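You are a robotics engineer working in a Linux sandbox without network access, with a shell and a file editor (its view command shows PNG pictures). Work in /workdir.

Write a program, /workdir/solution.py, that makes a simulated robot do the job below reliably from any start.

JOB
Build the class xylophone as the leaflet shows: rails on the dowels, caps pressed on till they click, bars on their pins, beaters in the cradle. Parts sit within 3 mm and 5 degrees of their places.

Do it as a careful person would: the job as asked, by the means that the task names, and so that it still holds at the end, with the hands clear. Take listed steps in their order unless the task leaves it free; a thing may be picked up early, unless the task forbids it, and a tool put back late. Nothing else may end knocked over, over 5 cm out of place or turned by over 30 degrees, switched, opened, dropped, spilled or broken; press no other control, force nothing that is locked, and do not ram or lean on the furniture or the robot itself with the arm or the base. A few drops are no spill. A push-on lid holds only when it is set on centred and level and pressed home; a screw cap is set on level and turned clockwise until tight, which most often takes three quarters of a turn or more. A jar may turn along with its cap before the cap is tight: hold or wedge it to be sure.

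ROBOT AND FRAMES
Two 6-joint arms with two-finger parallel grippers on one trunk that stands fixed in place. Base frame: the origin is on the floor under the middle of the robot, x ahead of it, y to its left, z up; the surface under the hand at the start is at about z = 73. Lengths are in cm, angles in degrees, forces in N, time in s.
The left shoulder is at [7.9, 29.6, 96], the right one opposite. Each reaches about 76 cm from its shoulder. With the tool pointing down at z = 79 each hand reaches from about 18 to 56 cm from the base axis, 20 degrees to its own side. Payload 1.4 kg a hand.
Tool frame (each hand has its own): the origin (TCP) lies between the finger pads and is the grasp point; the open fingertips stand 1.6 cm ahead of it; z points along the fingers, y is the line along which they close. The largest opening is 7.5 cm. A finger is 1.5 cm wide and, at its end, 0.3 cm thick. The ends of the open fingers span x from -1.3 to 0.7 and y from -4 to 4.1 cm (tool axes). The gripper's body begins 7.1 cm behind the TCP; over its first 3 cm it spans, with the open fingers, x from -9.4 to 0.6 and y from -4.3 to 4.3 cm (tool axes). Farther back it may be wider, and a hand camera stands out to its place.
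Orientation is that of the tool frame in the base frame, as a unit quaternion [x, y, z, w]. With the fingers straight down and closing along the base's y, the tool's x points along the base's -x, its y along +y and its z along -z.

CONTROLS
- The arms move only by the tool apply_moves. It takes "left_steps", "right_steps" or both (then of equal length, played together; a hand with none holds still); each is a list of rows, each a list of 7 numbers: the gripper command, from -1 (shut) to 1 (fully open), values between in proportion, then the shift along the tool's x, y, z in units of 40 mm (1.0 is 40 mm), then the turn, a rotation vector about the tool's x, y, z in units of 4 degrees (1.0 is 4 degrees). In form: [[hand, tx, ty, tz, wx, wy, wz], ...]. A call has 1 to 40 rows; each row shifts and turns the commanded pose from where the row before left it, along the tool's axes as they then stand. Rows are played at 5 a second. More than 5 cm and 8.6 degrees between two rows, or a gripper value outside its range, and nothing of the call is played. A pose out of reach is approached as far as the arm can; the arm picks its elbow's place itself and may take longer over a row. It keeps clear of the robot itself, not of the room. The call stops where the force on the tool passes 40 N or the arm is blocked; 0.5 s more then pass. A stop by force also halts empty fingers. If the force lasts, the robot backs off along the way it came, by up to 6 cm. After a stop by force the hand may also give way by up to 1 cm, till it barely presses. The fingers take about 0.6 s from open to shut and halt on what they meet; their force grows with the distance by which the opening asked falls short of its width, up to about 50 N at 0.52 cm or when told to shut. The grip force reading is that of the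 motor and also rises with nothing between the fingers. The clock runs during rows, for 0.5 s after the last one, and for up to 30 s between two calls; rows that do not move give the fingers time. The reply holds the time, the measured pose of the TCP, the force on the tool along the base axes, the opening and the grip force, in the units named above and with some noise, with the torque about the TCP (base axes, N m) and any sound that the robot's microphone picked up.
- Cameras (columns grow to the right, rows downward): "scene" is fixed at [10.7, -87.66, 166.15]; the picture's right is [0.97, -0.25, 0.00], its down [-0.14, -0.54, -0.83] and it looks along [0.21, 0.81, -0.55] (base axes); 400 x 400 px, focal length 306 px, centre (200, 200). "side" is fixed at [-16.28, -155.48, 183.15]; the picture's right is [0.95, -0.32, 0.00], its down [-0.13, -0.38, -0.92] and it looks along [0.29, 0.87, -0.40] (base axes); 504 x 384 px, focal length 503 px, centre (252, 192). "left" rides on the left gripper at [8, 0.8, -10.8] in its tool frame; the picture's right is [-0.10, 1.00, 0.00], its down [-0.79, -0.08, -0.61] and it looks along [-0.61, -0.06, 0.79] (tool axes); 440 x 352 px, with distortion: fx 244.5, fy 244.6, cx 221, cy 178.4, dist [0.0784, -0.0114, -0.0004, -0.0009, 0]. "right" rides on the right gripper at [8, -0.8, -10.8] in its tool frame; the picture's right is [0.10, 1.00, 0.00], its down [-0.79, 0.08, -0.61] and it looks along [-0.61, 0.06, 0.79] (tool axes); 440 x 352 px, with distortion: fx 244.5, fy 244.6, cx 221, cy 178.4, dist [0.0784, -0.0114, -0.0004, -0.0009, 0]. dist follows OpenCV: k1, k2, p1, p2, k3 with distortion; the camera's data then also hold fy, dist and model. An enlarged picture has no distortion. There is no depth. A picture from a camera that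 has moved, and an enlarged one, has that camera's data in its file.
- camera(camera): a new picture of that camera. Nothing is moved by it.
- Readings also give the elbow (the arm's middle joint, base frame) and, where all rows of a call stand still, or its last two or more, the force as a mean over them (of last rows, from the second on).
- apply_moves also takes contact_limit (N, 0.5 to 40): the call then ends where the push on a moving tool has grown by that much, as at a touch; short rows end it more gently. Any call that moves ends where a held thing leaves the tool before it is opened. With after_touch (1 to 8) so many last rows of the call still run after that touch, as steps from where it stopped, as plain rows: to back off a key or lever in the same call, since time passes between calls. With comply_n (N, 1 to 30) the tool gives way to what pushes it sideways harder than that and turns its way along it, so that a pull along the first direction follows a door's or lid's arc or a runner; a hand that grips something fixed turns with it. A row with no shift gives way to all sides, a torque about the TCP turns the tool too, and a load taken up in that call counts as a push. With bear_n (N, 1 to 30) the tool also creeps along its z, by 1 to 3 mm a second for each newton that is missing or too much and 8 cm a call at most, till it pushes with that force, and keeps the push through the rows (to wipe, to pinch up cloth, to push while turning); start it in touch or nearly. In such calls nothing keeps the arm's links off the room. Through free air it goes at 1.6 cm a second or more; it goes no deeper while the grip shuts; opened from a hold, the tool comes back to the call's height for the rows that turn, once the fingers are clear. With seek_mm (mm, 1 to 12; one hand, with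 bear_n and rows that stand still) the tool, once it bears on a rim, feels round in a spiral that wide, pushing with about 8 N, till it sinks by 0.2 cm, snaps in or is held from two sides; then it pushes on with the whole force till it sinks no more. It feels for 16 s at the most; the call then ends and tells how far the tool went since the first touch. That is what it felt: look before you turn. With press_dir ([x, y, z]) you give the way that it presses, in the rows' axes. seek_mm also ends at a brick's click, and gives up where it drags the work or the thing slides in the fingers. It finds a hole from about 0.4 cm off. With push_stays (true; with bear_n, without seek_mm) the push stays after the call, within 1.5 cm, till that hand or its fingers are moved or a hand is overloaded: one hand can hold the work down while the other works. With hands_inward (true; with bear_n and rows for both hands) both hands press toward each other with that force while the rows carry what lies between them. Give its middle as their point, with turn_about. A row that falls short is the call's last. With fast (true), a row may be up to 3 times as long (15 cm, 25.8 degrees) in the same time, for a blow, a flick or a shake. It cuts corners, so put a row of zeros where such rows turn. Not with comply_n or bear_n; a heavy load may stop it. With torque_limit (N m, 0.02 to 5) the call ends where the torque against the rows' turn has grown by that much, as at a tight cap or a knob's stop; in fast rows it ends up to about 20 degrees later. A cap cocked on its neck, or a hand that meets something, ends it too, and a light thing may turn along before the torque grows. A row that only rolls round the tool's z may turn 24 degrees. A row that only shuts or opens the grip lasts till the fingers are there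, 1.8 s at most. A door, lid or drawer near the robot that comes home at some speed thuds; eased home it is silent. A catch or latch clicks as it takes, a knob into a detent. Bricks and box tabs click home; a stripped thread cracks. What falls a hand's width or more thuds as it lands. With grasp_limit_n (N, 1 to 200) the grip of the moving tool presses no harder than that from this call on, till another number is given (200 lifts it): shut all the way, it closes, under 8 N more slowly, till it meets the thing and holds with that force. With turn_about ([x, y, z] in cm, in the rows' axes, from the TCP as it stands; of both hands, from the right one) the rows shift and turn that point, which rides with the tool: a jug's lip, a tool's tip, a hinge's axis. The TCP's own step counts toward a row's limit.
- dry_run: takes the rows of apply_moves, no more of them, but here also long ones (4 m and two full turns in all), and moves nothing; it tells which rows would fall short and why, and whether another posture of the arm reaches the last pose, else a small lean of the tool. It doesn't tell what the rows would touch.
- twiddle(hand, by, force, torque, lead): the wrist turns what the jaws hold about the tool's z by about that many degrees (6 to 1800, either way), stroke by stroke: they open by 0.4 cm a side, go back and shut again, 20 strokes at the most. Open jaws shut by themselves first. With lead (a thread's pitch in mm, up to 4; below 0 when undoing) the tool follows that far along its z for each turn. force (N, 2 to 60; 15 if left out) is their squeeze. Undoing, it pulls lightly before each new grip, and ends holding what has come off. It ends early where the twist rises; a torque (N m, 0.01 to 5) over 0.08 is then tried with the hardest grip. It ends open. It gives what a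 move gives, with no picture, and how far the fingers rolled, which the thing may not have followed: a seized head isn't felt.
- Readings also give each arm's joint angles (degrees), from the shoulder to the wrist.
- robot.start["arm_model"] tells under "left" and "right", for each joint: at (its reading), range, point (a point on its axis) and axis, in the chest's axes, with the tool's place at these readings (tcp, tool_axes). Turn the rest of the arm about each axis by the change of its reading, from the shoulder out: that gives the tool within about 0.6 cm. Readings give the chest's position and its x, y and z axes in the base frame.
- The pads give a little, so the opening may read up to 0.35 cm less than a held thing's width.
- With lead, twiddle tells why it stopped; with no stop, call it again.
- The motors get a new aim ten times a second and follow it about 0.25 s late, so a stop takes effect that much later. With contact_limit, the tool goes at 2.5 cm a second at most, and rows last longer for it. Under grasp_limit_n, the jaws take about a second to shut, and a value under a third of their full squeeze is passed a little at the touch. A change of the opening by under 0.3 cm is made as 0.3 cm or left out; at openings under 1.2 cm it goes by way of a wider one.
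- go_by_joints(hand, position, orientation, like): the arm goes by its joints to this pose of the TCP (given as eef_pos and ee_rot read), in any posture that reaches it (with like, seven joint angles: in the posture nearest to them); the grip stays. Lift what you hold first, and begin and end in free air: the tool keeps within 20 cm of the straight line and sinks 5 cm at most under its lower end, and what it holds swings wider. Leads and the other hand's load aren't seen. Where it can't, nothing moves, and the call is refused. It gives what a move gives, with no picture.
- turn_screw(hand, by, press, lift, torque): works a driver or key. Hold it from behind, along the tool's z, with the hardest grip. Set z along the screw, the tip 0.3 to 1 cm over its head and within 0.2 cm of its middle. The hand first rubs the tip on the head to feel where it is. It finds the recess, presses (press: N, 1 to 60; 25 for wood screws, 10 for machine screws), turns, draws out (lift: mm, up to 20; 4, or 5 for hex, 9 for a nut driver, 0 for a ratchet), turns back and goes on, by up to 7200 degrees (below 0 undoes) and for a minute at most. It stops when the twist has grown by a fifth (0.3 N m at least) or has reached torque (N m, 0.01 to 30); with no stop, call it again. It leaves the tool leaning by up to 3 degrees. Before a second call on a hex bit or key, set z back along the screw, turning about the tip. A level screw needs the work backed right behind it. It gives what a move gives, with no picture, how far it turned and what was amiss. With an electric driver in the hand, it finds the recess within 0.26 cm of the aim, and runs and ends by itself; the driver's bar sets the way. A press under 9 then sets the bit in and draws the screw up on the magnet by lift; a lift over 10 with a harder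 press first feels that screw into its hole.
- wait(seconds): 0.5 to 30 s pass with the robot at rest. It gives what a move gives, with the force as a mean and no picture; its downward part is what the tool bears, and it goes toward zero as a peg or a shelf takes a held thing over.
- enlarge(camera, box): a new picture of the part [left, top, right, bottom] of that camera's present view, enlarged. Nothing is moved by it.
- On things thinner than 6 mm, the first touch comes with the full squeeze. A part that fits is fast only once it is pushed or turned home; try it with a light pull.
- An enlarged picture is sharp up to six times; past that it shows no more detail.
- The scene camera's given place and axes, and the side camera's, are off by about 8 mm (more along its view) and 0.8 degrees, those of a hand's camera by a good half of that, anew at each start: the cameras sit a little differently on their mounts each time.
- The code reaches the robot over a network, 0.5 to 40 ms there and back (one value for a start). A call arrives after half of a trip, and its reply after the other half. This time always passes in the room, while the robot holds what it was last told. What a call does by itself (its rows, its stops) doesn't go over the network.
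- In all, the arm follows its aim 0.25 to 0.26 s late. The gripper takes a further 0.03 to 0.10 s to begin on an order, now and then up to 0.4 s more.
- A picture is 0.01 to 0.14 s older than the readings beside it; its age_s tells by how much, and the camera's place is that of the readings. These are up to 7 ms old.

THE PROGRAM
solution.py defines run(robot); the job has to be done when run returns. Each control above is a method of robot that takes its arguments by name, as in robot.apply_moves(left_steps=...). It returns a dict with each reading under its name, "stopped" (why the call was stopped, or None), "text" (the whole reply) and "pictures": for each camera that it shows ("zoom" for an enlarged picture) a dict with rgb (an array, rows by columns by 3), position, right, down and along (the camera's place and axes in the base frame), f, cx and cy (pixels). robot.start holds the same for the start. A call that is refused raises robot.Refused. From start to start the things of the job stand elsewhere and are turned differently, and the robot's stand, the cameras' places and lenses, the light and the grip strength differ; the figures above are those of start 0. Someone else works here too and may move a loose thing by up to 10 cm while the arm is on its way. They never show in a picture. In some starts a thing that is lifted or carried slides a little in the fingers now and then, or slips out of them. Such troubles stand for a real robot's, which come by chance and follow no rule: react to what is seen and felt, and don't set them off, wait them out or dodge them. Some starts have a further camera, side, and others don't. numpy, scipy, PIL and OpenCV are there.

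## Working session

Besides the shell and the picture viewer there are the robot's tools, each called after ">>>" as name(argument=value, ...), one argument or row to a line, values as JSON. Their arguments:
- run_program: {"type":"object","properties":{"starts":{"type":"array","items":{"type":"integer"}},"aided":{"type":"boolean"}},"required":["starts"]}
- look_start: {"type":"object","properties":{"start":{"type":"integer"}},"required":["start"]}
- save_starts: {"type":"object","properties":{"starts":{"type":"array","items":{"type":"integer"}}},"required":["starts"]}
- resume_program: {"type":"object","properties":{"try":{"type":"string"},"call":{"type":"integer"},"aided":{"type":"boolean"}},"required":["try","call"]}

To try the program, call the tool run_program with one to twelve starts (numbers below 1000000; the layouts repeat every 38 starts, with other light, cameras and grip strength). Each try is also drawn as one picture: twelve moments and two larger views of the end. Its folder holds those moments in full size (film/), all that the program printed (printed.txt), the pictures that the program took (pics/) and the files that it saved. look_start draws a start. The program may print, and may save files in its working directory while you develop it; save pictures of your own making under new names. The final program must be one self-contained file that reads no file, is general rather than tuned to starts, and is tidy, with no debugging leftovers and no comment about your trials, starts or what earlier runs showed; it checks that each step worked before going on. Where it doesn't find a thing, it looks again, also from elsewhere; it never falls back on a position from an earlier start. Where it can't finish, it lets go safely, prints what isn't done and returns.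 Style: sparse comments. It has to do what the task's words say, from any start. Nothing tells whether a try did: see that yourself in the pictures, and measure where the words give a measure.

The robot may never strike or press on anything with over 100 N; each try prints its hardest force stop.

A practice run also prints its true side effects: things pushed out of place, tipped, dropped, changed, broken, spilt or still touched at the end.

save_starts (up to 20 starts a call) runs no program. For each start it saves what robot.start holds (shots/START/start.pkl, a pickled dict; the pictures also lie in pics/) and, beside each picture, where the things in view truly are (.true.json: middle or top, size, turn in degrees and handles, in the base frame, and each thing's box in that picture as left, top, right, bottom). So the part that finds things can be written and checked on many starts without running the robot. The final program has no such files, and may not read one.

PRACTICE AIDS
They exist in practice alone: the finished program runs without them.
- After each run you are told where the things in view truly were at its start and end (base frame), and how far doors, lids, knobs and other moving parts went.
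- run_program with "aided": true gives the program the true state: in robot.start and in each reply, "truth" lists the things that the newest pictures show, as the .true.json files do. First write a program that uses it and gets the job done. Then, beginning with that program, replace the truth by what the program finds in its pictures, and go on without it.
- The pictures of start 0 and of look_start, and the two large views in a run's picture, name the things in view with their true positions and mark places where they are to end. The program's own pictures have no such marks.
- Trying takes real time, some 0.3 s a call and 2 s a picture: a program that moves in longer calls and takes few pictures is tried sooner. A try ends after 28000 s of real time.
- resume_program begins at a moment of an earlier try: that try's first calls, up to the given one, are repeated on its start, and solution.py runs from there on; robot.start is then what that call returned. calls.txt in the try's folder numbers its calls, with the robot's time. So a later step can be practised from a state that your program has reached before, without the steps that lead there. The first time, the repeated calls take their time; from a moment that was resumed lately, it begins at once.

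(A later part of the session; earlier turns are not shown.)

```bash
cd /workdir; ls; wc -l src/*.py; ls tries 2>/dev/null | tail -20; ls dev
```

```text
dev
pics
runs
shots
solution.py
src
start0
tmp
  153 src/a_kin.py
  133 src/b_model.py
  281 src/c_vision.py
  252 src/d_arm.py
  273 src/e_kit.py
  154 src/f_plan.py
  263 src/g_eyes.py
  272 src/h_job.py
 1781 total
base0.py
base1.py
build.py
dbg.py
drop.py
drop0.py
drops.py
e.py
ed.py
fake.py
geom.py
kin.py
lg.sh
load.py
mock.py
mont.py
pic.py
plot.py
rep.py
replay.py
sv.py
t1.py
t10.py
t11.py
t12.py
t13.py
t14.py
t15.py
t16.py
t17.py
t18.py
t19.py
t2.py
t20.py
t21.py
t22.py
t23.py
t24.py
t25.py
t26.py
t27.py
t28.py
t29.py
t3.py
t30.py
t31.py
t32.py
t33.py
t34.py
t4.py
t40.py
t41.py
t42.py
t43.py
t44.py
t45.py
t46.py
t47.py
t48.py
t49.py
t5.py
t50.py
t6.py
t7.py
t8.py
t9.py
truth.py
util.py
views.py
x1.py
x2.py
x3.py
x4.py
x5.py
x6.py
x7.py
```

```bash
cd /workdir; cat src/a_kin.py src/b_model.py
```

```text
"""Builds the class xylophone: rails, caps, bars, beaters. Lengths in cm, angles in radians."""
import contextlib
import functools
import itertools
from collections import namedtuple

import cv2
import numpy as np
from scipy import ndimage
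from scipy.linalg import block_diag
from scipy.spatial import ConvexHull, cKDTree
from scipy.spatial.transform import Rotation

DEG = np.pi / 180
X, Y, Z = np.eye(3)


# ---------------------------------------------------------------- poses

def rot(v):
    return cv2.Rodrigues(np.asarray(v, float))[0]


def rotvec(R):
    return Rotation.from_matrix(R[:3, :3]).as_rotvec()


def pose(p=(0, 0, 0), R=None):
    T = np.eye(4)
    T[:3, 3] = p
    if R is not None:
        T[:3, :3] = R
    return T


def inv(T):
    return np.linalg.inv(T)


def apply(T, P):
    return np.asarray(P, float) @ T[:3, :3].T + T[:3, 3]


def flat(x, y, z, yaw=0.0):
    return pose((x, y, z), rot(Z * yaw))


def shifted(T, d):
    return pose(T[:3, 3] + d, T[:3, :3])


def nudged(T, d):
    """T shifted by d[:3] and turned about its own origin by d[3:], both in the outer axes."""
    return pose(T[:3, 3] + d[:3], rot(d[3:]) @ T[:3, :3])


def diff(A, B):
    """The d with nudged(B, d) == A."""
    return np.r_[A[:3, 3] - B[:3, 3], rotvec(A[:3, :3] @ B[:3, :3].T)]


def straight(A, B, pace=1.5):
    """Poses from A to B, without A."""
    d = diff(B, A)
    n = int(np.ceil(max(np.linalg.norm(d[:3]) / pace, np.linalg.norm(d[3:]) / (5 * DEG)) - 1e-6))
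    return [nudged(A, d * (i + 1) / n) for i in range(n)]


def spread(shifts, degrees, T=np.eye(4)):
    """A covariance of shifts along and turns about the axes of T."""
    root = block_diag(T[:3, :3], T[:3, :3]) * np.r_[np.ones(3) * shifts, np.ones(3) * degrees * DEG]
    return root @ root.T


def yaw_of(T):
    return np.arctan2(T[1, 0], T[0, 0])


def wrap(a, period=2 * np.pi):
    return (a + period / 2) % period - period / 2


def unit(v):
    return v / np.maximum(np.linalg.norm(v, axis=-1, keepdims=True), 1e-12)


def tool(p, yaw=0.0, pitch=0.0):
    """Fingers down, leaning ahead by pitch, the whole turned by yaw; they close level."""
    return pose(p, rot(Z * yaw) @ rot(-Y * pitch) @ np.diag([-1.0, 1, -1]))


# ---------------------------------------------------------------- arm kinematics

UPPER, FORE, BEND, WRIST = 26.4, np.hypot(24.5, 6), np.arctan2(6, 24.5), 7.4
TCP = np.array([4.4, 0, 16.63])
Q_LOW = np.array([-148, -88, -64, -88, -88, -118]) * DEG
Q_HIGH = np.array([148, 118, 69, 88, 88, 118]) * DEG
AXES = np.array([Z, Y, Y, Y, -Z, X])
LINKS = np.array([(2, 0, 0), (0, 0, UPPER), (24.5, 0, 6), (WRIST, 0, 0), (0, 0, 0), (TCP[2], 0, -TCP[0])])


def fk(side, q, axes=False):
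    """Tool pose of the arm on this side (+1 left), or a stack of them; with axes also each joint's point and axis."""
    p, R, points, dirs = np.array([6.0, 30.0 * side, 96.0]), np.eye(3), [], []
    for angle, axis, link in zip(np.moveaxis(q, -1, 0)[..., None, None], AXES, LINKS):
        points.append(p)
        dirs.append(R @ axis)
        along = np.outer(axis, axis)
        R = R @ (along + np.cos(angle) * (np.eye(3) - along) + np.sin(angle) * np.cross(np.eye(3), axis))
        p = p + R @ link
    T = np.zeros(q.shape[:-1] + (4, 4))
    T[..., :3, :3], T[..., :3, 3], T[..., 3, 3] = R @ np.array([Z, Y, -X]), p, 1
    return (T, np.array(points), np.array(dirs)) if axes else T


def jacobian(side, q):
    T, points, dirs = fk(side, q, True)
    return np.vstack([np.cross(dirs, T[:3, 3] - points).T, dirs.T])


def ik(side, T):
    """Joint angles for a tool pose, or a stack of them; beyond the arm's length the elbow comes out straight."""
    R = T[..., :3, :3]
    x, y, z = np.moveaxis(T[..., :3, 3] - R @ TCP - (6, 30 * side, 96), -1, 0)
    swing = np.arctan2(y, x)
    R, c, s = np.moveaxis(R, (-2, -1), (0, 1)), np.cos(swing), np.sin(swing)
    out, across, up = c * R[0] + s * R[1], c * R[1] - s * R[0], R[2]
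    dip, turn = np.arctan2(-up[2], out[2]), -np.arcsin(np.clip(across[2], -1, 1))
    c, s = np.cos(dip), np.sin(dip)
    roll = np.arctan2(s * out[1] + c * up[1], np.sin(turn) * (c * out[1] - s * up[1]) + np.cos(turn) * across[1])
    r, h = np.hypot(x, y) - 2 - WRIST * c, z + WRIST * s
    bend = np.arccos(np.clip((r * r + h * h - UPPER ** 2 - FORE ** 2) / (2 * UPPER * FORE), -1, 1))
    shoulder = np.arctan2(r, h) - np.arctan2(FORE * np.sin(bend), UPPER + FORE * np.cos(bend))
    elbow = bend - np.pi / 2 + BEND
    return np.stack([swing, shoulder, elbow, dip - shoulder - elbow, turn, roll], -1)


def gravity(q):
    """Roughly what the arm's weight does at joints 2 to 5."""
    upper, fore, dip = np.moveaxis(np.cumsum(q[..., 1:4], -1), -1, 0)
    wrist = (1.1 + 0.7 * np.cos(q[..., 4])) * np.cos(dip)
    elbow = wrist + 4.9 * np.cos(fore) + 1.2 * np.sin(fore)
    return np.stack([elbow + 8.4 * np.sin(upper), elbow, wrist, -0.7 * np.sin(dip) * np.sin(q[..., 4])], -1)


def slack(side, q):
    """How far (radians) the arm stays from its joints' ends and from the plate it stands on; below 0 out of reach."""
    points = np.array([(8, 0.8 * side, -10.8), (0.6, 2.2, 0.8), (0.6, -2.2, 0.8), (1, 6, -8.6), (1, -6, -8.6),
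                       (-9, 4.7, -8), (-9, -4.7, -8)])
    front, top = np.array([(19.2, 87.2)] + [(17.9, 87)] * 2 + [(15.5, 91)] * 2 + [(18.7, 90.4)] * 2).T
    x, y, z = np.moveaxis(fk(side, q)[..., :3, :] @ np.c_[points, np.ones(7)].T, -2, 0)
    room = np.minimum(np.maximum(x - front, z - top).min(-1), np.hypot(x[..., 0] - 6, y[..., 0] - 30 * side) - 10.7)
    return np.minimum(np.minimum(q - Q_LOW, Q_HIGH - q).min(-1), room / 7)


# ---------------------------------------------------------------- the kit's shapes
# Each part's origin is the middle of its underside. The box's x runs from its cradle to its far wall.

BARS = ("red", "orange", "yellow", "green", "teal", "blue", "purple", "pink")
COLOURS = dict(
    wood=(228, 203, 152), box=(94, 56, 17), table=(152, 157, 152), felt=(161, 25, 29), brass=(175, 135, 80),
    black=(33, 28, 19), red=(200, 42, 27), orange=(248, 140, 40), yellow=(220, 180, 17), green=(52, 168, 84),
    teal=(22, 148, 144), blue=(42, 108, 205), purple=(102, 58, 156), pink=(250, 135, 178), hand=(38, 30, 17),
    paper=(200, 200, 195))
# The range of hue, and the least saturation and brightness.
HUES = dict(red=(-12, 14, 0.55, 0.3), orange=(18, 35, 0.45, 0.7), yellow=(42, 58, 0.55, 0.5),
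            green=(105, 155, 0.3, 0.25), teal=(162, 198, 0.35, 0.25), blue=(203, 240, 0.3, 0.25),
            purple=(250, 295, 0.3, 0.25), pink=(315, 350, 0.15, 0.5), wood=(25, 55, 0.2, 0.55))


class Solid:
    """A convex solid: its planes, and points along its edges with the two faces that meet there."""

    def __init__(self, corners, colour, shade=1.0):
        corners = np.asarray(corners, float)
        hull = ConvexHull(corners)
        _, first, face = np.unique(hull.equations.round(4) + 0.0, axis=0, return_index=True, return_inverse=True)
        self.planes, face = hull.equations[first], face.ravel()
        self.corners, self.colour, self.rgb = corners, colour, shade * np.array(COLOURS[colour], float)
        self.low, self.high = corners.min(0), corners.max(0)
        self.middle = (self.low + self.high) / 2
        self.radius = np.linalg.norm(corners - self.middle, axis=1).max()
        rows = []
        for i, k in itertools.product(range(len(face)), range(3)):
            j = hull.neighbors[i, k]
            if j > i and face[j] != face[i]:
                a, b = corners[np.delete(hull.simplices[i], k)]
                length = np.linalg.norm(b - a)
                n = int(np.ceil(length / 0.12))
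                along = a + (np.arange(n)[:, None] + 0.5) / n * (b - a)
                rest = np.r_[(b - a) / n, self.planes[face[i], :3], self.planes[face[j], :3]]
                rows.append(np.c_[along, np.tile(rest, (n, 1))])
        self.edges = np.vstack(rows).reshape(-1, 4, 3)


def block(xs, ys, zs, colour):
    return Solid(list(itertools.product(xs, ys, zs)), colour)


def turned(x, y, profile, colour, shade=1.0, sides=16):
    """A solid of revolution about an upright axis; profile lists (radius, z)."""
    a = np.arange(sides) * 2 * np.pi / sides
    return Solid(np.vstack([np.c_[x + r * np.cos(a), y + r * np.sin(a), z + 0 * a] for r, z in profile]), colour, shade)


def hole(x, y, z, radius, colour):
    return turned(x, y, [(radius, z - 0.01), (radius, z + 0.004)], colour, 0.35)


def lengthwise(profile, colour):
    return Solid(turned(0, 0, profile, colour).corners[:, [2, 0, 1]], colour)


WALL_TOP, DOWEL_TOP, RAIL_TOP, FELT_TOP, PIN_TOP, BAR_TOP, CAP_TOP = 4.0, 6.2, 1.15, 1.42, 3.07, 1.1, 1.6
BOARD_THICKNESS, BAR_PITCH, PIN_PITCH, RAIL_HOLE, MIDDLE = 1.2, 3.2, 3.21, 15.72, 4.24
DOWELS = [(MIDDLE + row * (4.015 + end * 0.972), end * 15.695) for row in (1, -1) for end in (1, -1)]
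NOTCHES, CRADLE_AXIS, REST_Y, REST_AXIS = (-5.98, -9.18), 2.65, 40.2, 1.9
PLATE = block((-15, 17.2), (-48, 48), (83, 86.5), "hand")


def box_shape():
    solids = [block((-10.8, 10.8), (-16.75, 16.75), (0, 0.75), "box")]
    solids += [block(xs, (-14.7, 14.7), (0.75, WALL_TOP), "box") for xs in ((-2.35, -1.85), (10.3, 10.8))]
    solids += [turned(x, y, [(0.4, WALL_TOP), (0.4, 6.0), (0.27, DOWEL_TOP)], "wood") for x, y in DOWELS]
    for end in (1, -1):
        solids.append(block((-2.35, 10.8), (14.7 * end, 16.75 * end), (0.75, WALL_TOP), "box"))
        ys = (7.1 * end, 7.9 * end)
        solids.append(block((-10.68, -4.48), ys, (0.75, 2.1), "box"))
        for a, b, c, d in ((-10.68, -10.68, -10.08, -9.88), (-8.48, -8.28, -6.88, -6.68), (-5.28, -5.08, -4.48, -4.48)):
            profile = ((a, 2.1), (a, 2.7), (b, 3.1), (c, 3.1), (d, 2.7), (d, 2.1))
            solids.append(Solid([(x, y, z) for x, z in profile for y in ys], "box"))
    return solids


def board_shape():
    solids = [block((-20.8, 12.2), (-42.5, 42.5), (-BOARD_THICKNESS, 0), "wood")]
    for i, j in itertools.product((1, -1), repeat=2):
        solids += [block((7.1 * i, 7.9 * i), (y * j, (y + 0.6) * j), (0, 2.4), "wood") for y in (38.9, 40.9)]
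        solids.append(block((7.1 * i, 7.9 * i), (39.5 * j, 40.9 * j), (0, 1.35), "wood"))
    return solids


def rail_shape():
    solids = [block((-16.75, 16.75), (-0.9, 0.9), (0, RAIL_TOP), "wood"),
              block((-12.98, 12.98), (-0.57, 0.57), (RAIL_TOP, FELT_TOP), "felt")]
    solids += [hole(end * RAIL_HOLE, 0, RAIL_TOP, 0.47, "wood") for end in (1, -1)]
    pin = [(0.19, FELT_TOP), (0.19, 2.75), (0.1, PIN_TOP)]
    return solids + [turned((i - 3.5) * PIN_PITCH, 0, pin, "brass", sides=12) for i in range(8)]


def bar_length(i):
    return 17 - 5 * i / 7


def bar_shape(i):
    half = bar_length(i) / 2
    return [block((-half, half), (-1.24, 1.24), (0, BAR_TOP), BARS[i])] + [
        hole(end * 0.553 * half, 0, z, 0.3, BARS[i]) for end in (1, -1) for z in (BAR_TOP, 0.006)]


def cap_shape():
    return [turned(0, 0, [(0.78, 0), (0.78, 1.28), (0.52, CAP_TOP)], "black", sides=24), hole(0, 0, 0.006, 0.4, "black")]


def beater_shape():
    ball = [(1.2 * np.sin(a), 9.9 - 1.2 * np.cos(a)) for a in np.linspace(0.3, np.pi - 0.15, 10)]
    return [lengthwise([(0.55, -9.4), (0.55, 9.0)], "wood"), lengthwise(ball, "red")]


def fingertips(gap):
    """The two finger ends, in the tool's axes."""
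    corners = np.array([(0.58, 0, 1.6), (0.58, 0.27, 1.6), (-0.62, 0, 1.6), (-0.62, 0.1, 1.6),
                        (0.56, 0, -1.1), (0.56, 0.77, -1.1), (-2.65, 0, -1.1), (-2.65, 0.1, -1.1)])
    return [Solid((corners + (0, gap / 2, 0)) * (1, side, 1), "black") for side in (1, -1)]


@functools.lru_cache
def hand_shade(gap, tips=True):
    """What the hand hides from its camera, with a margin."""
    solids = [block((-9.4, 1.0), (-7, 7), (-12, -5.4), "hand")]
    for side in (1, -1):
        sections = [(-1.0, 0.65, -2.7, 0.87), (-7.0, 0.85, -7.0, 3.5)]
        for a, b in ([(1.7, 0.68, -0.72, 0.37), sections[0]], sections)[not tips:]:
            solids.append(Solid([(x, side * (gap / 2 + y), z) for z, near, far, thick in (a, b)
                                 for x in (near, far) for y in (-0.08, thick)], "hand"))
    return solids
```

```bash
cd /workdir; cat src/c_vision.py
```

```text
# ---------------------------------------------------------------- matching shapes to pictures

def tone(rgb):
    """Brightness and two colour ratios as logarithms: their steps across an edge don't depend on the light."""
    r, g, b = np.moveaxis(np.log(np.asarray(rgb, np.float32) + 14), -1, 0)
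    return np.stack([0.25 * (r + g) + 0.12 * b, r - g, 0.7 * (g - b)], -1)


class Picture:
    def __init__(self, data):
        self.rgb, self.f = data["rgb"], data["f"]
        self.centre = np.array([data["cx"], data["cy"]]) - 0.5
        self.size = np.array(self.rgb.shape[1::-1])
        self.read = pose(data["position"], np.array([data["right"], data["down"], data["along"]]).T)
        self.tones = tone(self.rgb)

    def project(self, P):
        """Pixels of points given in the camera's axes."""
        return self.f * P[..., :2] / np.maximum(P[..., 2:], 1e-3) + self.centre

    def rays(self, uv):
        xy = (uv - self.centre) / self.f
        return unit(np.concatenate([xy, np.ones_like(xy[..., :1])], -1))

    def inside(self, uv, margin=0):
        return ((uv >= margin) & (uv <= self.size - 1 - margin)).all(-1)


def sample(image, uv):
    uv = uv.astype(np.float32)
    return cv2.remap(image, uv[..., 0], uv[..., 1], cv2.INTER_LINEAR, borderMode=cv2.BORDER_REPLICATE)


def cast(scene, rays):
    """Where rays from the origin first meet the scene, a list of (solids, pose): distances and the solids' numbers."""
    depth, which, k = np.full(len(rays), np.inf), np.full(len(rays), -1), 0
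    for solids, T in scene:
        origin, d = inv(T)[:3, 3], rays @ T[:3, :3]
        for s in solids:
            c = s.middle - origin
            near = np.flatnonzero((d @ c) ** 2 > c @ c - s.radius ** 2)
            if len(near):
                slope, height = d[near] @ s.planes[:, :3].T, s.planes[:, :3] @ origin + s.planes[:, 3]
                t = -height / np.where(np.abs(slope) < 1e-9, 1e-9, slope)
                enter = np.where(slope < -1e-9, t, -np.inf).max(1)
                hit = (enter > 0) & (enter < np.where(slope < -1e-9, np.inf, t).min(1)) & (enter < depth[near])
                depth[near[hit]], which[near[hit]] = enter[hit], k
            k += 1
    return depth, which


def outline(pic, group, others, spacing):
    """Visible edge points of the group (poses in the camera's axes), with normals and the tone step expected there.

    The step is zero on faint edges, which only the shading shows.
    """
    rows = []
    for solids, T in group:
        E = np.vstack([s.edges for s in solids]) @ T[:3, :3].T
        rows.append(E + np.outer([1, 0, 0, 0], T[:3, 3]))
    E = np.vstack(rows)
    facing = np.einsum("nij,nj->ni", E[:, 2:], unit(E[:, 0]))
    sharp = (E[:, 2] * E[:, 3]).sum(1) < 0.5
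    crease = sharp & (facing < -0.15).all(1)
    uv = pic.project(E[:, 0])
    keep = (facing < 0).any(1) & (sharp | (facing >= 0).any(1))
    keep &= (E[:, 0, 2] > 2) & pic.inside(uv, 4)
    E, uv, crease = E[keep], uv[keep], crease[keep]
    along = pic.project(E[:, 0] + E[:, 1]) - uv
    length = np.linalg.norm(along, axis=1)
    keep = np.diff(np.floor(np.cumsum(np.minimum(length, spacing)) / spacing), prepend=0) > 0
    P, uv, crease, normal = E[keep, 0], uv[keep], crease[keep], unit(along[keep]) @ [[0, 1], [-1, 0]]
    scene = group + others
    solids = [s for body, _ in scene for s in body]
    depth, which = (a.reshape(2, -1) for a in cast(scene, pic.rays(np.vstack([uv + 0.4 * normal, uv - 0.4 * normal]))))
    depth = np.minimum(depth, 1e3)
    tones = tone([s.rgb for s in solids] + [COLOURS["table"]])
    hand = np.array([s.colour == "hand" for s in solids] + [False])
    step = tones[which[0]] - tones[which[1]]
    clear = np.linalg.norm(step, axis=1) > 0.3
    keep = (np.abs(depth.min(0) - np.linalg.norm(P, axis=1)) < 0.1 + 3 * P[:, 2] / pic.f) & ~hand[which].any(0)
    keep &= (which < sum(len(body) for body, _ in group)).any(0)
    keep &= clear | (np.abs(depth[0] - depth[1]) > 0.6) | (crease & (which[0] == which[1]))
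    return P[keep], normal[keep], (step * clear[:, None])[keep]


def edge_steps(image, uv, normal, reach, stride):
    """The image's change across each edge point, at offsets along its normal."""
    offsets = np.arange(-reach - 1, reach + 2) * stride
    image = cv2.GaussianBlur(image.astype(np.float32), (0, 0), 0.8 * stride)
    line = uv[:, None] + normal[:, None] * offsets[:, None]
    side = normal[:, None] @ [[0, 1], [-1, 0]] * 1.2 * stride
    profile = (sample(image, line - side) + sample(image, line) + sample(image, line + side)) / 3
    return profile[:, 2:] - profile[:, :-2]


def edge_scores(pic, uv, normal, step, reach, stride):
    """How well the picture shows the expected step, at offsets along each normal."""
    seen = edge_steps(pic.tones, uv, normal, reach, stride)
    size, expected = np.linalg.norm(seen, axis=-1), np.linalg.norm(step, axis=1)[:, None]
    good = np.einsum("nkc,nc->nk", seen, unit(step))
    odd = np.sqrt(np.maximum(size ** 2 - good ** 2, 0))
    return np.where(expected > 0, np.maximum(good - 0.4 * odd, 0) / (0.2 + 0.35 * expected), 0.35 * np.tanh(size / 0.13))


def edge_places(pic, uv, normal, reach, stride):
    """For each offset, where the steepest change of colour next to it lies, to a fraction of a step."""
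    size = np.linalg.norm(edge_steps(pic.rgb, uv, normal, reach + 2, stride), axis=-1)
    a, b, c = size[:, :-2], size[:, 1:-1], size[:, 2:]
    exact = np.arange(-reach - 1, reach + 2) + np.clip(0.5 * (a - c) / np.minimum(a - 2 * b + c, -1e-6), -0.6, 0.6)
    best = np.argmax([b[:, :-2], b[:, 1:-1], b[:, 2:]], 0) + np.arange(2 * reach + 1)
    return np.take_along_axis(exact, best, 1)


def lever(pic, P, normal, R, pivot):
    """Pixels along the normals per shift and turn about the pivot; R and pivot as the camera sees them."""
    g = np.c_[normal, -(normal * P[:, :2]).sum(1) / P[:, 2]] * (pic.f / P[:, 2:])
    return np.c_[g @ R, np.cross(P - pivot, g) @ R]


def nearest_edges(scores, places, expected, width):
    """Offset and score of the best peak near the expected offset, all in steps."""
    inner, places = scores[:, 1:-1], places[:, 1:-1]
    peaks = np.minimum(inner, 0.8) * (inner >= scores[:, :-2]) * (inner > scores[:, 2:])
    best = np.arange(len(peaks)), (peaks / (1 + ((places - expected[:, None]) / width) ** 2)).argmax(1)
    return places[best], peaks[best]


class Match:
    """Moves a group of bodies rigidly about a pivot till its edges lie on those in the pictures.

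    shift is the result, as for nudged; info is what the pictures alone tell about it;
    share is the part of the expected edge that was seen, and count the number of points on it.
    """

    def __init__(self, pics, camera, group, others, pivot, cov, carried=()):
        self.pics, self.view, self.group, self.others = pics, inv(camera), group, others
        self.pivot, self.carried = pose(pivot), carried
        self.shift, self.info, self.share, self.count = np.zeros(6), np.zeros((6, 6)), 0.0, 0
        self.cov = cov
        if self.search():
            for reach, stride in ((8, 2), (7, 1), (5, 1)):
                self.refine(reach, stride)

    def moved(self, T):
        return nudged(self.pivot, self.shift) @ inv(self.pivot) @ T

    def edges(self, spacing):
        group = [(s, self.view @ self.moved(T)) for s, T in self.group]
        others = [(s, self.view @ T) for s, T in self.others]
        others += [(s, self.view @ self.moved(T)) for s, T in self.carried]
        pivot = apply(self.view, self.pivot[:3, 3] + self.shift[:3])
        for pic in self.pics:
            P, normal, step = outline(pic, group, others, spacing)
            if len(P):
                yield pic, P, normal, step, lever(pic, P, normal, self.view[:3, :3], pivot)

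    def search(self):
        """Draws shifts from the prior, in narrowing rounds, and keeps the one that most edges agree with."""
        tables, levers, reach = [], [], 30
        for pic, P, normal, step, J in self.edges(7):
            spread = np.sqrt(np.einsum("ni,ij,nj->n", J, self.cov, J))
            stride = np.clip(3 * np.percentile(spread, 80) / reach, 1, 6)
            tables.append(np.minimum(edge_scores(pic, pic.project(P), normal, step, reach, stride), 0.7))
            levers.append(J / stride)
        if sum(map(len, tables)) < 8:
            return False
        thin = slice(None, None, 1 + sum(map(len, tables)) // 400)
        table, J = np.vstack(tables)[thin], np.vstack(levers)[thin]
        rng, root, rows = np.random.default_rng(0), np.linalg.cholesky(self.cov), np.arange(len(table))
        A, draws = (J @ root).astype(np.float32), rng.normal(size=(3000, 6))
        for size, blur in ((0.35, 3.0), (0.18, 2.0), (0.09, 1.2), (0.04, 0.8), (0, 0.6)):
            soft = ndimage.gaussian_filter1d(ndimage.maximum_filter1d(table, 1 + 2 * int(blur), axis=1), blur, axis=1)
            soft[:, [0, -1]] = 0.05
            at = np.clip(np.rint(draws.astype(np.float32) @ A.T).astype(int) + reach, 0, 2 * reach)
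            best = draws[np.argsort(0.002 * (draws ** 2).sum(1) - soft[rows, at].mean(1))[:20]]
            draws = np.vstack([best, np.repeat(best, 50, 0) + size * rng.normal(size=(1000, 6))])
        self.shift = root @ best[0]
        return True

    def refine(self, reach, stride):
        found = list(self.edges(4))
        if not found:
            self.info, self.share, self.count = np.zeros((6, 6)), 0.0, 0
            return
        scores = np.vstack([edge_scores(pic, pic.project(P), n, step, reach, stride) for pic, P, n, step, _ in found])
        places = np.vstack([edge_places(pic, pic.project(P), n, reach, stride) for pic, P, n, *_ in found])
        J = np.vstack([f[4] for f in found]) / stride
        blur = np.concatenate([np.hypot(0.6 * stride, 0.012 * pic.f / P[:, 2]) for pic, P, *_ in found]) / stride
        prior, d = np.linalg.inv(self.cov), np.zeros(6)
        for width in (4, 3, 2, 1.5, 1.5, 1.2):
            at, score = nearest_edges(scores, places, J @ d, width * blur[:, None] + 1)
            miss = (at - J @ d) / blur
            weight = np.clip(score / 0.4 - 0.25, 0, 1) / (1 + (miss / width) ** 2) ** 2 / blur ** 2 / 4
            self.info = J.T @ (weight[:, None] * J)
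            d = np.linalg.solve(self.info + prior, J.T @ (weight * at) - prior @ self.shift)
        self.shift = np.r_[self.shift[:3] + d[:3], rotvec(rot(d[3:]) @ rot(self.shift[3:]))]
        seen = (score > 0.15) & (np.abs(miss) < 2)
        worth = np.where(np.concatenate([f[3].any(1) for f in found]), 1, 0.3)
        self.share, self.count = seen @ worth / worth.sum(), seen @ worth


def render(pic, camera, scene):
    """For each pixel, coarsely, the name of the colour that the scene shows there and that surface's height."""
    v, u = np.mgrid[1.5:pic.size[1]:4, 1.5:pic.size[0]:4]
    rays = pic.rays(np.c_[u.ravel(), v.ravel()])
    depth, which = cast([(solids, inv(camera) @ T) for solids, T in scene], rays)
    names = np.array([s.colour for solids, _ in scene for s in solids] + [""])[which]
    heights = apply(camera, rays * np.minimum(depth, 1e3)[:, None])[:, 2]
    rows, columns = np.minimum(np.indices(pic.size[::-1]) // 4, np.reshape(u.shape, (2, 1, 1)) - 1)
    return [a.reshape(u.shape)[rows, columns] for a in (names, heights)]


def likeness(pic, expected, colour):
    """How much each pixel has of a colour, once the cast that shows on the expected wood or table is taken off."""
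    ground = "wood" if (expected == "wood").mean() > 0.04 else "table"
    gain = COLOURS[ground] / np.maximum(np.median(pic.rgb[expected == ground], 0), 20) if ground in expected else 1
    rgb = cv2.GaussianBlur(pic.rgb * gain, (0, 0), 0.6).astype(np.float32)
    if colour == "black":
        light = np.maximum(rgb[..., 0] - 0.3 * rgb[..., 2], 0.6 * rgb[..., 1:].max(-1)) + 14
        return 1 - light / cv2.GaussianBlur(light, (0, 0), pic.f / 25)
    hue, saturation, value = np.moveaxis(cv2.cvtColor(rgb / 255, cv2.COLOR_RGB2HSV), -1, 0)
    low, high, dullest, darkest = HUES[colour]
    return np.float32(((hue - low) % 360 < high - low) & (saturation > dullest) & (value > darkest))


def blobs(rgb, radii):
    """Where the picture is darker within the radius (given for each pixel) than nearly all around."""
    light = np.log(np.maximum(rgb[..., 0], 0.8 * rgb[..., 1:].max(-1)) + 14.0) - 0.4 * np.log(rgb[..., 2] + 14.0)
    found = np.zeros(light.shape, bool)
    for radius in 4 * 1.3 ** np.arange(9):
        soft = cv2.GaussianBlur(light, (0, 0), 0.3 * radius)
        ring = [ndimage.shift(soft, 1.7 * radius * rot(Z * a * DEG)[0, :2], order=0, mode="nearest") for a in range(0, 360, 30)]
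        disc = cv2.dilate(soft, cv2.getStructuringElement(cv2.MORPH_ELLIPSE, (2 * int(0.45 * radius) + 1,) * 2))
        found |= (np.sort(ring, 0)[:4].mean(0) - disc > 0.22) & (np.abs(np.log(radii / radius)) < 0.2)
    return found


class Contour:
    """Tells for many poses of a part at once how well its outline, and the rims of its holes, lie on edges of the picture."""

    def __init__(self, pic, camera, part, scene):
        expected, self.heights = render(pic, camera, scene)
        self.pic, self.camera, self.hand = pic, camera, expected == "hand"
        self.image, self.slopes = np.dstack([likeness(pic, expected, part.colour), pic.tones]), {}
        solids = [s for s in part.shape if s.colour != "brass"]
        owners = np.repeat(np.arange(len(solids)), [len(s.edges) for s in solids])
        thin = np.random.default_rng(0).permutation(len(owners))[:300 if part.rolls is None else 500]
        self.edges, self.mark = np.vstack([s.edges for s in solids])[thin], part.mark
        self.wooden = np.array([s.colour == "wood" for s in solids])[owners[thin]]
        self.holes = np.array([s.high[2] - s.low[2] < 0.1 for s in solids])[owners[thin]]
        self.faces = np.array([np.sign(s.middle[2] - part.mark[2]) * (s.high[2] - s.low[2] < 0.5) for s in solids])[owners[thin]]
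        self.weights = np.where((np.abs(unit(self.edges[:, 1])[:, 0]) > 0.99) & (part.kind != "cap"), 0.4, 1)

    def slope(self, blur):
        if blur not in self.slopes:
            soft = cv2.GaussianBlur(self.image, (0, 0), blur) * 2.5 * blur
            self.slopes[blur] = np.stack(np.gradient(soft, axis=(1, 0)), -1)
        return self.slopes[blur]

    def scores(self, poses, blur):
        seen = inv(self.camera) @ poses
        eyes, (points, tangents, *faces) = inv(seen)[:, :3, 3], np.moveaxis(self.edges, 1, 0)
        first, second = (eyes @ face.T > (points * face).sum(1) for face in faces)
        n, k = np.nonzero((first != second) & ((eyes[:, 2:] - points[:, 2]) * self.faces >= 0))
        P, along, out = np.einsum("kij,kej->eki", seen[n, :3, :3], np.stack([points, tangents, sum(faces)], 1)[k])
        P = P + seen[n, :3, 3]
        normal = np.cross(P, along)
        normal = normal[:, :2] * np.sign((normal * out).sum(1, keepdims=True))
        uv = self.pic.project(P)
        columns, rows = np.clip(np.rint(uv).astype(int), 0, self.pic.size - 1).T
        step = np.einsum("kcj,kj->kc", self.slope(blur)[rows, columns], unit(normal))
        faint = 0.35 * (np.tanh(np.linalg.norm(step[:, 1:], axis=1) / 0.13) - np.tanh(step[:, 1] / 0.1))
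        value = np.where(self.wooden[k], faint, np.tanh(-step[:, 0] / 0.4))
        value = np.where(self.holes[k], np.tanh(step[:, 1] / 0.2) - 0.3, value)
        covered = self.hand[rows, columns] | (self.heights[rows, columns] > apply(self.camera, P)[:, 2] + 0.8)
        value = np.where(covered | ~self.pic.inside(uv, 2), 0.35 * ~self.holes[k], value)
        length = np.linalg.norm(normal, axis=1) * self.weights[k]
        return np.bincount(n, value * length, len(poses)) / np.maximum(np.bincount(n, length * ~self.holes[k], len(poses)), 1e-6)
```

```bash
cd /workdir; cat src/d_arm.py
```

```text
# ---------------------------------------------------------------- an arm

class Trouble(Exception):
    """A step didn't go as planned."""


class Calibration:
    """What separates an arm's readings from its true pose, learnt from its pictures by a Kalman filter."""

    OFFSET, SAG, BASE, HAND, LOCAL, PLAY = slice(0, 6), slice(6, 10), slice(10, 16), slice(16, 22), slice(22, 28), 28
    BACKLASH, CENTRE, ROUGHNESS = 0.18 * DEG, pose((40, 0, 78)), spread(0.05, 0.12)

    def __init__(self, side):
        self.side, self.x = side, np.zeros(29)
        self.x[self.SAG] = np.array([0.03, 0.08, 0.33, 0.2]) * DEG
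        self.P = block_diag(spread(2.5 * DEG, 2.5), np.diag(np.array([0.1, 0.15, 0.3, 0.3]) * DEG) ** 2,
                            spread((3, 3, 0.8), (1, 1, 3)), spread(0.12, 0.5), self.ROUGHNESS, self.BACKLASH ** 2)

    def base(self, x):
        return nudged(self.CENTRE, x[self.BASE]) @ inv(self.CENTRE)

    def tool(self, q, x=None):
        x = self.x if x is None else x
        link = q + x[self.OFFSET]
        link[1:5] += x[self.SAG] * gravity(link)
        link[0] += x[self.PLAY]
        return nudged(self.base(x) @ fk(self.side, link) @ nudged(np.eye(4), x[self.HAND]), x[self.LOCAL])

    def joints(self, T):
        """The readings at which the tool is truly at T (or a stack of poses), the swing's play left out."""
        x, T = self.x, T.copy()
        T[..., :3, 3] -= x[self.LOCAL][:3]
        T[..., :3, :3] = rot(-x[self.LOCAL][3:]) @ T[..., :3, :3]
        link = ik(self.side, inv(self.base(x)) @ T @ inv(nudged(np.eye(4), x[self.HAND])))
        link[..., 1:5] -= x[self.SAG] * gravity(link)
        return link - x[self.OFFSET]

    def slope(self, q):
        T = self.tool(q)
        return np.array([diff(self.tool(q, self.x + d), T) for d in 1e-4 * np.eye(29)]).T / 1e-4

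    def doubt(self, q):
        H = self.slope(q)
        return H @ self.P @ H.T

    def follow(self, before, after):
        """A move takes up the swing's play, and leaves behind what was learnt about that one spot."""
        step, keep, fresh = after - before, np.ones(29), np.zeros((29, 29))
        way = np.linalg.norm(step)
        keep[self.LOCAL] = near = np.exp(-way / 0.3)
        fresh[self.LOCAL, self.LOCAL] = (1 - near ** 2) * self.ROUGHNESS
        keep[self.PLAY] = loose = np.exp(-way / 0.05 - abs(step[0]) / self.BACKLASH)
        fresh[self.PLAY, self.PLAY] = (1 - loose ** 2) * (0.5 * self.BACKLASH) ** 2
        self.x[self.LOCAL] *= near
        self.x[self.PLAY] = np.clip(self.x[self.PLAY] - step[0], -self.BACKLASH, self.BACKLASH)
        self.P = self.P * np.outer(keep, keep) + fresh

    def surprise(self, q, T, info):
        d = diff(T, self.tool(q))
        return d @ np.linalg.solve(np.eye(6) + info @ (self.doubt(q) + spread(0.08, 0.2)), info @ d)

    def learn(self, q, T, info):
        """Takes in that the tool was seen at T; a surprise is mostly put down to this one spot."""
        info = np.linalg.solve(np.eye(6) + info @ spread(0.02, 0.05), info)
        if self.surprise(q, T, info) > 20:
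            d = diff(T, self.tool(q))
            self.P[self.LOCAL, self.LOCAL] += np.outer(d, d) + spread(0.1, 0.25)
        start = self.x.copy()
        for _ in range(2):
            H = self.slope(q)
            gain = self.P @ H.T @ np.linalg.solve(np.eye(6) + info @ H @ self.P @ H.T, info)
            self.x = start + gain @ (diff(T, self.tool(q)) + H @ (self.x - start))
        self.P = self.P - gain @ H @ self.P
        self.P = (self.P + self.P.T) / 2


class Arm:
    """Moves one tool to true poses, against the sag, friction and play of its joints."""

    STIFFNESS = np.array([8000, 8000, 8000, 2000, 2000, 2000])
    JERK = np.array([0.1, 0.25, 0.2, 0.25, 0.1, 0.1]) * DEG
    LAGS = np.array([[-0.3, -0.62, -0.7, -0.35, -0.3, -0.3], [0.3, 0.7, 0.35, 0.5, 0.3, 0.3]]) * DEG
    SUBSETS = np.array(list(itertools.product((0, 1), repeat=6)))

    def __init__(self, robot, hand):
        self.robot, self.hand, self.side = robot, hand, 1 if hand == "left" else -1
        self.cal, self.q, self.clicked = Calibration(self.side), None, False
        self.holds, self.grip, self.width = None, None, 0
        self.note(robot.start)
        self.aim, self.opening, self.sense = self.q.copy(), self.gap, np.ones(6)
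        self.lags = self.LAGS.copy()
        self.lens = robot.start["pictures"][hand]
        self.mount = self.eye = inv(fk(self.side, self.q)) @ Picture(self.lens).read
        self.anchor()

    @property
    def T(self):
        return self.cal.tool(self.q)

    def track(self, q, read):
        """Refines joint angles by the tool's pose; both are read coarsely rounded."""
        weight = 1 / np.array([0.008] * 3 + [0.04 * DEG] * 3)
        J = weight[:, None] * jacobian(self.side, q)
        q = q + np.linalg.solve(J.T @ J + np.eye(6) / (0.04 * DEG) ** 2, J.T @ (weight * diff(read, fk(self.side, q))))
        if self.q is not None:
            self.cal.follow(self.q, q)
        self.q = q

    def note(self, reply):
        own = {key.split("_", 1)[1]: value for key, value in reply.items() if key.startswith(self.hand + "_")}
        self.angles = list(own["joint angles"])
        q = (np.delete(self.angles, 2) - (0, 0, 90, 0, 90, 0)) * np.where((0, 1, 1, 1, 0, 0), 1, -self.side) * DEG
        self.track(q, pose(own["eef_pos"], Rotation.from_quat(own["ee_rot"]).as_matrix()))
        self.gap, self.force = own["finger_gap"], np.array(own.get("mean force", own["ft_force"]))
        self.clicked |= any(sound in reply.get("heard", "") for sound in ("snap", "click"))

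    def slack(self, T):
        return slack(self.side, self.cal.joints(T))

    def photo(self, point=None, zoom=1.0):
        """A picture from the hand's camera, enlarged about a point."""
        size = np.array(self.lens["rgb"].shape[1::-1], float)
        middle = half = size / 2
        if point is not None:
            half, seen = half / zoom, apply(inv(self.T @ self.eye), point)
            middle = self.lens["f"] * seen[:2] / max(seen[2], 1) + (self.lens["cx"], self.lens["cy"])
            middle = np.clip(middle, half, size - half)
        box = np.r_[middle - half, middle + half].tolist()
        pic = Picture(self.robot.enlarge(camera=self.hand, box=box)["pictures"]["zoom"])
        self.track(self.q, pic.read @ inv(self.mount))
        return pic

    def play(self, aims, rest=0):
        """Sends joint aims as rows."""
        aims = list(aims) + [aims[-1]] * rest
        hand = float(np.clip(self.opening / 3.75 - 1, -1, 1))
        while aims:
            rows = []
            while aims and len(rows) < 40:
                D = inv(fk(self.side, self.aim)) @ fk(self.side, aims[0])
                parts = int(max(np.linalg.norm(D[:3, 3]) / 4.5, np.linalg.norm(rotvec(D)) / (8 * DEG))) + 1
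                aim = aims.pop(0) if parts == 1 else self.aim + (aims[0] - self.aim) / parts
                D, self.aim = inv(fk(self.side, self.aim)) @ fk(self.side, aim), aim
                rows.append([hand, *(D[:3, 3] / 4).tolist(), *(rotvec(D) / DEG / 4).tolist()])
            reply = self.robot.apply_moves(**{self.hand + "_steps": rows})
            self.note(reply)
            short = [key for key in reply if "out of reach" in key]
            if reply["stopped"] or short:
                self.aim = self.q.copy()
                if "commanded pose is now the measured one" not in reply["text"]:
                    self.anchor()
                raise Trouble(reply["stopped"] or f"the {self.hand} hand fell short at {reply[short[0]]}")

    def anchor(self):
        """Rows only add to the robot's command, so this sets it outright to the present aim."""
        T = fk(self.side, self.aim)
        try:
            self.note(self.robot.go_by_joints(hand=self.hand, position=T[:3, 3].tolist(), like=self.angles,
                                              orientation=Rotation.from_matrix(T[:3, :3]).as_quat().tolist()))
        except self.robot.Refused:
            pass

    def swing(self, goal):
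        """Goes by the joints, high over everything."""
        self.aim = self.cal.joints(goal)
        self.anchor()
        self.settle()

    def settle(self):
        for _ in range(6):
            before = self.q
            self.note(self.robot.wait(seconds=0.5))
            if np.abs(self.q - before).max() < 0.1 * DEG:
                return

    def fingers(self, opening):
        if 0.03 < abs(opening - self.opening) < 0.35:
            self.fingers(opening + 0.7)
        self.opening = opening
        self.play([self.aim], 1)

    def lag(self, sense):
        return np.where(sense > 0, self.lags[1], self.lags[0])

    def run(self, path):
        """Follows true poses, one a row, with each joint's aim ahead by its friction."""
        aims, last = [], self.q
        for q in self.cal.joints(np.array(path)):
            self.sense = np.where(np.abs(q - last) > 0.05 * DEG, np.sign(q - last), self.sense)
            last = q
            aims.append(q + self.lag(self.sense) + np.eye(6)[0] * self.sense[0] * self.cal.BACKLASH)
        self.play(aims, 1)

    def line(self, goal, pace=1.5):
        self.run(straight(self.T, goal, pace) or [goal])

    def ascent(self, T, height, pace=1.5):
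        """Poses from T up to that height: straight up as far as the arm reaches, and on from there by the shoulder."""
        path = [T] + straight(T, shifted(T, Z * max(height - T[2, 3], 0)), pace)
        q = self.cal.joints(np.array(path))
        good = 1 + np.cumprod(slack(self.side, q[1:]) > min(slack(self.side, q[0]), 1 * DEG)).sum()
        radius = np.hypot(T[0, 3] - 6, T[1, 3] - 30 * self.side)
        for k in range(good, len(path)):
            turn = (path[k][2, 3] - path[good - 1][2, 3]) / radius
            wrist = np.clip(Q_HIGH[3] - 2 * DEG - q[good - 1, 3], 0, turn)
            path[k] = self.cal.tool(q[good - 1] + (0, -turn, 0, wrist, 0, 0))
        return path

    def rise(self, by):
        self.run(self.ascent(self.T, self.T[2, 3] + max(by, 0.1), 0.7)[1:])

    def step(self, goal, free=True):
        """One short move. Joints that would have to start by a hair jump instead, so others stand in for them."""
        weight = 1 / np.array([0.03, 0.03, 0.15, 0.35 * DEG, 0.35 * DEG, 0.15 * DEG])
        J, d = weight[:, None] * jacobian(self.side, self.q), weight * diff(goal, self.T)
        some = J * self.SUBSETS[:, None]
        moves = np.linalg.solve(some.transpose(0, 2, 1) @ some + np.eye(6) / (3 * DEG) ** 2, (d @ some)[..., None])[..., 0]
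        smooth = moves * self.sense > 0.2 * DEG
        noise = np.where(smooth, 0.07 * DEG, self.JERK) * np.linalg.norm(J, axis=0) * self.SUBSETS
        idle = (moves @ J[2] - d[2] / 2) * d[2] < -0.1
        best = np.argmin(((moves @ J.T - d) ** 2 + noise ** 2).sum(1) + 1000 * idle)
        move, active, before = moves[best], self.SUBSETS[best] > 0, self.q
        self.sense = np.where(active, np.sign(move), self.sense)
        move[0] += active[0] * (self.sense[0] * self.cal.BACKLASH + self.cal.x[self.cal.PLAY])
        resting = self.lags.mean(0) + 0.3 * (self.lag(self.sense) - self.lags.mean(0))
        self.play([before + move + np.where(active, self.lag(self.sense), resting)])
        miss = before + move - self.q
        if free:
            for j in np.flatnonzero(active):
                self.lags[int(self.sense[j] > 0), j] += 0.4 * np.clip(miss[j], -0.3 * DEG, 0.3 * DEG)
            self.lags = self.lags.clip(self.LAGS - 0.4 * DEG, self.LAGS + 0.4 * DEG)

    def lower(self, goal, pace=0.4, free=True):
        """Goes down to goal in short steps; tells whether nothing was in the way."""
        stuck = 0
        for _ in range(25):
            height = self.T[2, 3] - goal[2, 3]
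            self.step(shifted(goal, Z * height * (1 - 1 / max(round(height / pace), 1))), free)
            left = self.T[2, 3] - goal[2, 3]
            stuck = stuck + 1 if height - left < 0.08 else 0
            if left < 0.15 or stuck > 1 + free:
                return left < 0.3
        return False

    def bear(self, force, spot=None):
        """Aims so far beyond where the tool is (or the spot) that the joints' springs give this force."""
        q = self.q if spot is None else self.cal.joints(spot) - np.eye(6)[0] * self.cal.x[self.cal.PLAY]
        torque = force @ jacobian(self.side, q)[:3]
        aim = q + self.lags.mean(0) + torque / self.STIFFNESS
        self.play([self.aim + (aim - self.aim) * (i + 1) / 3 for i in range(3)], 2)
```

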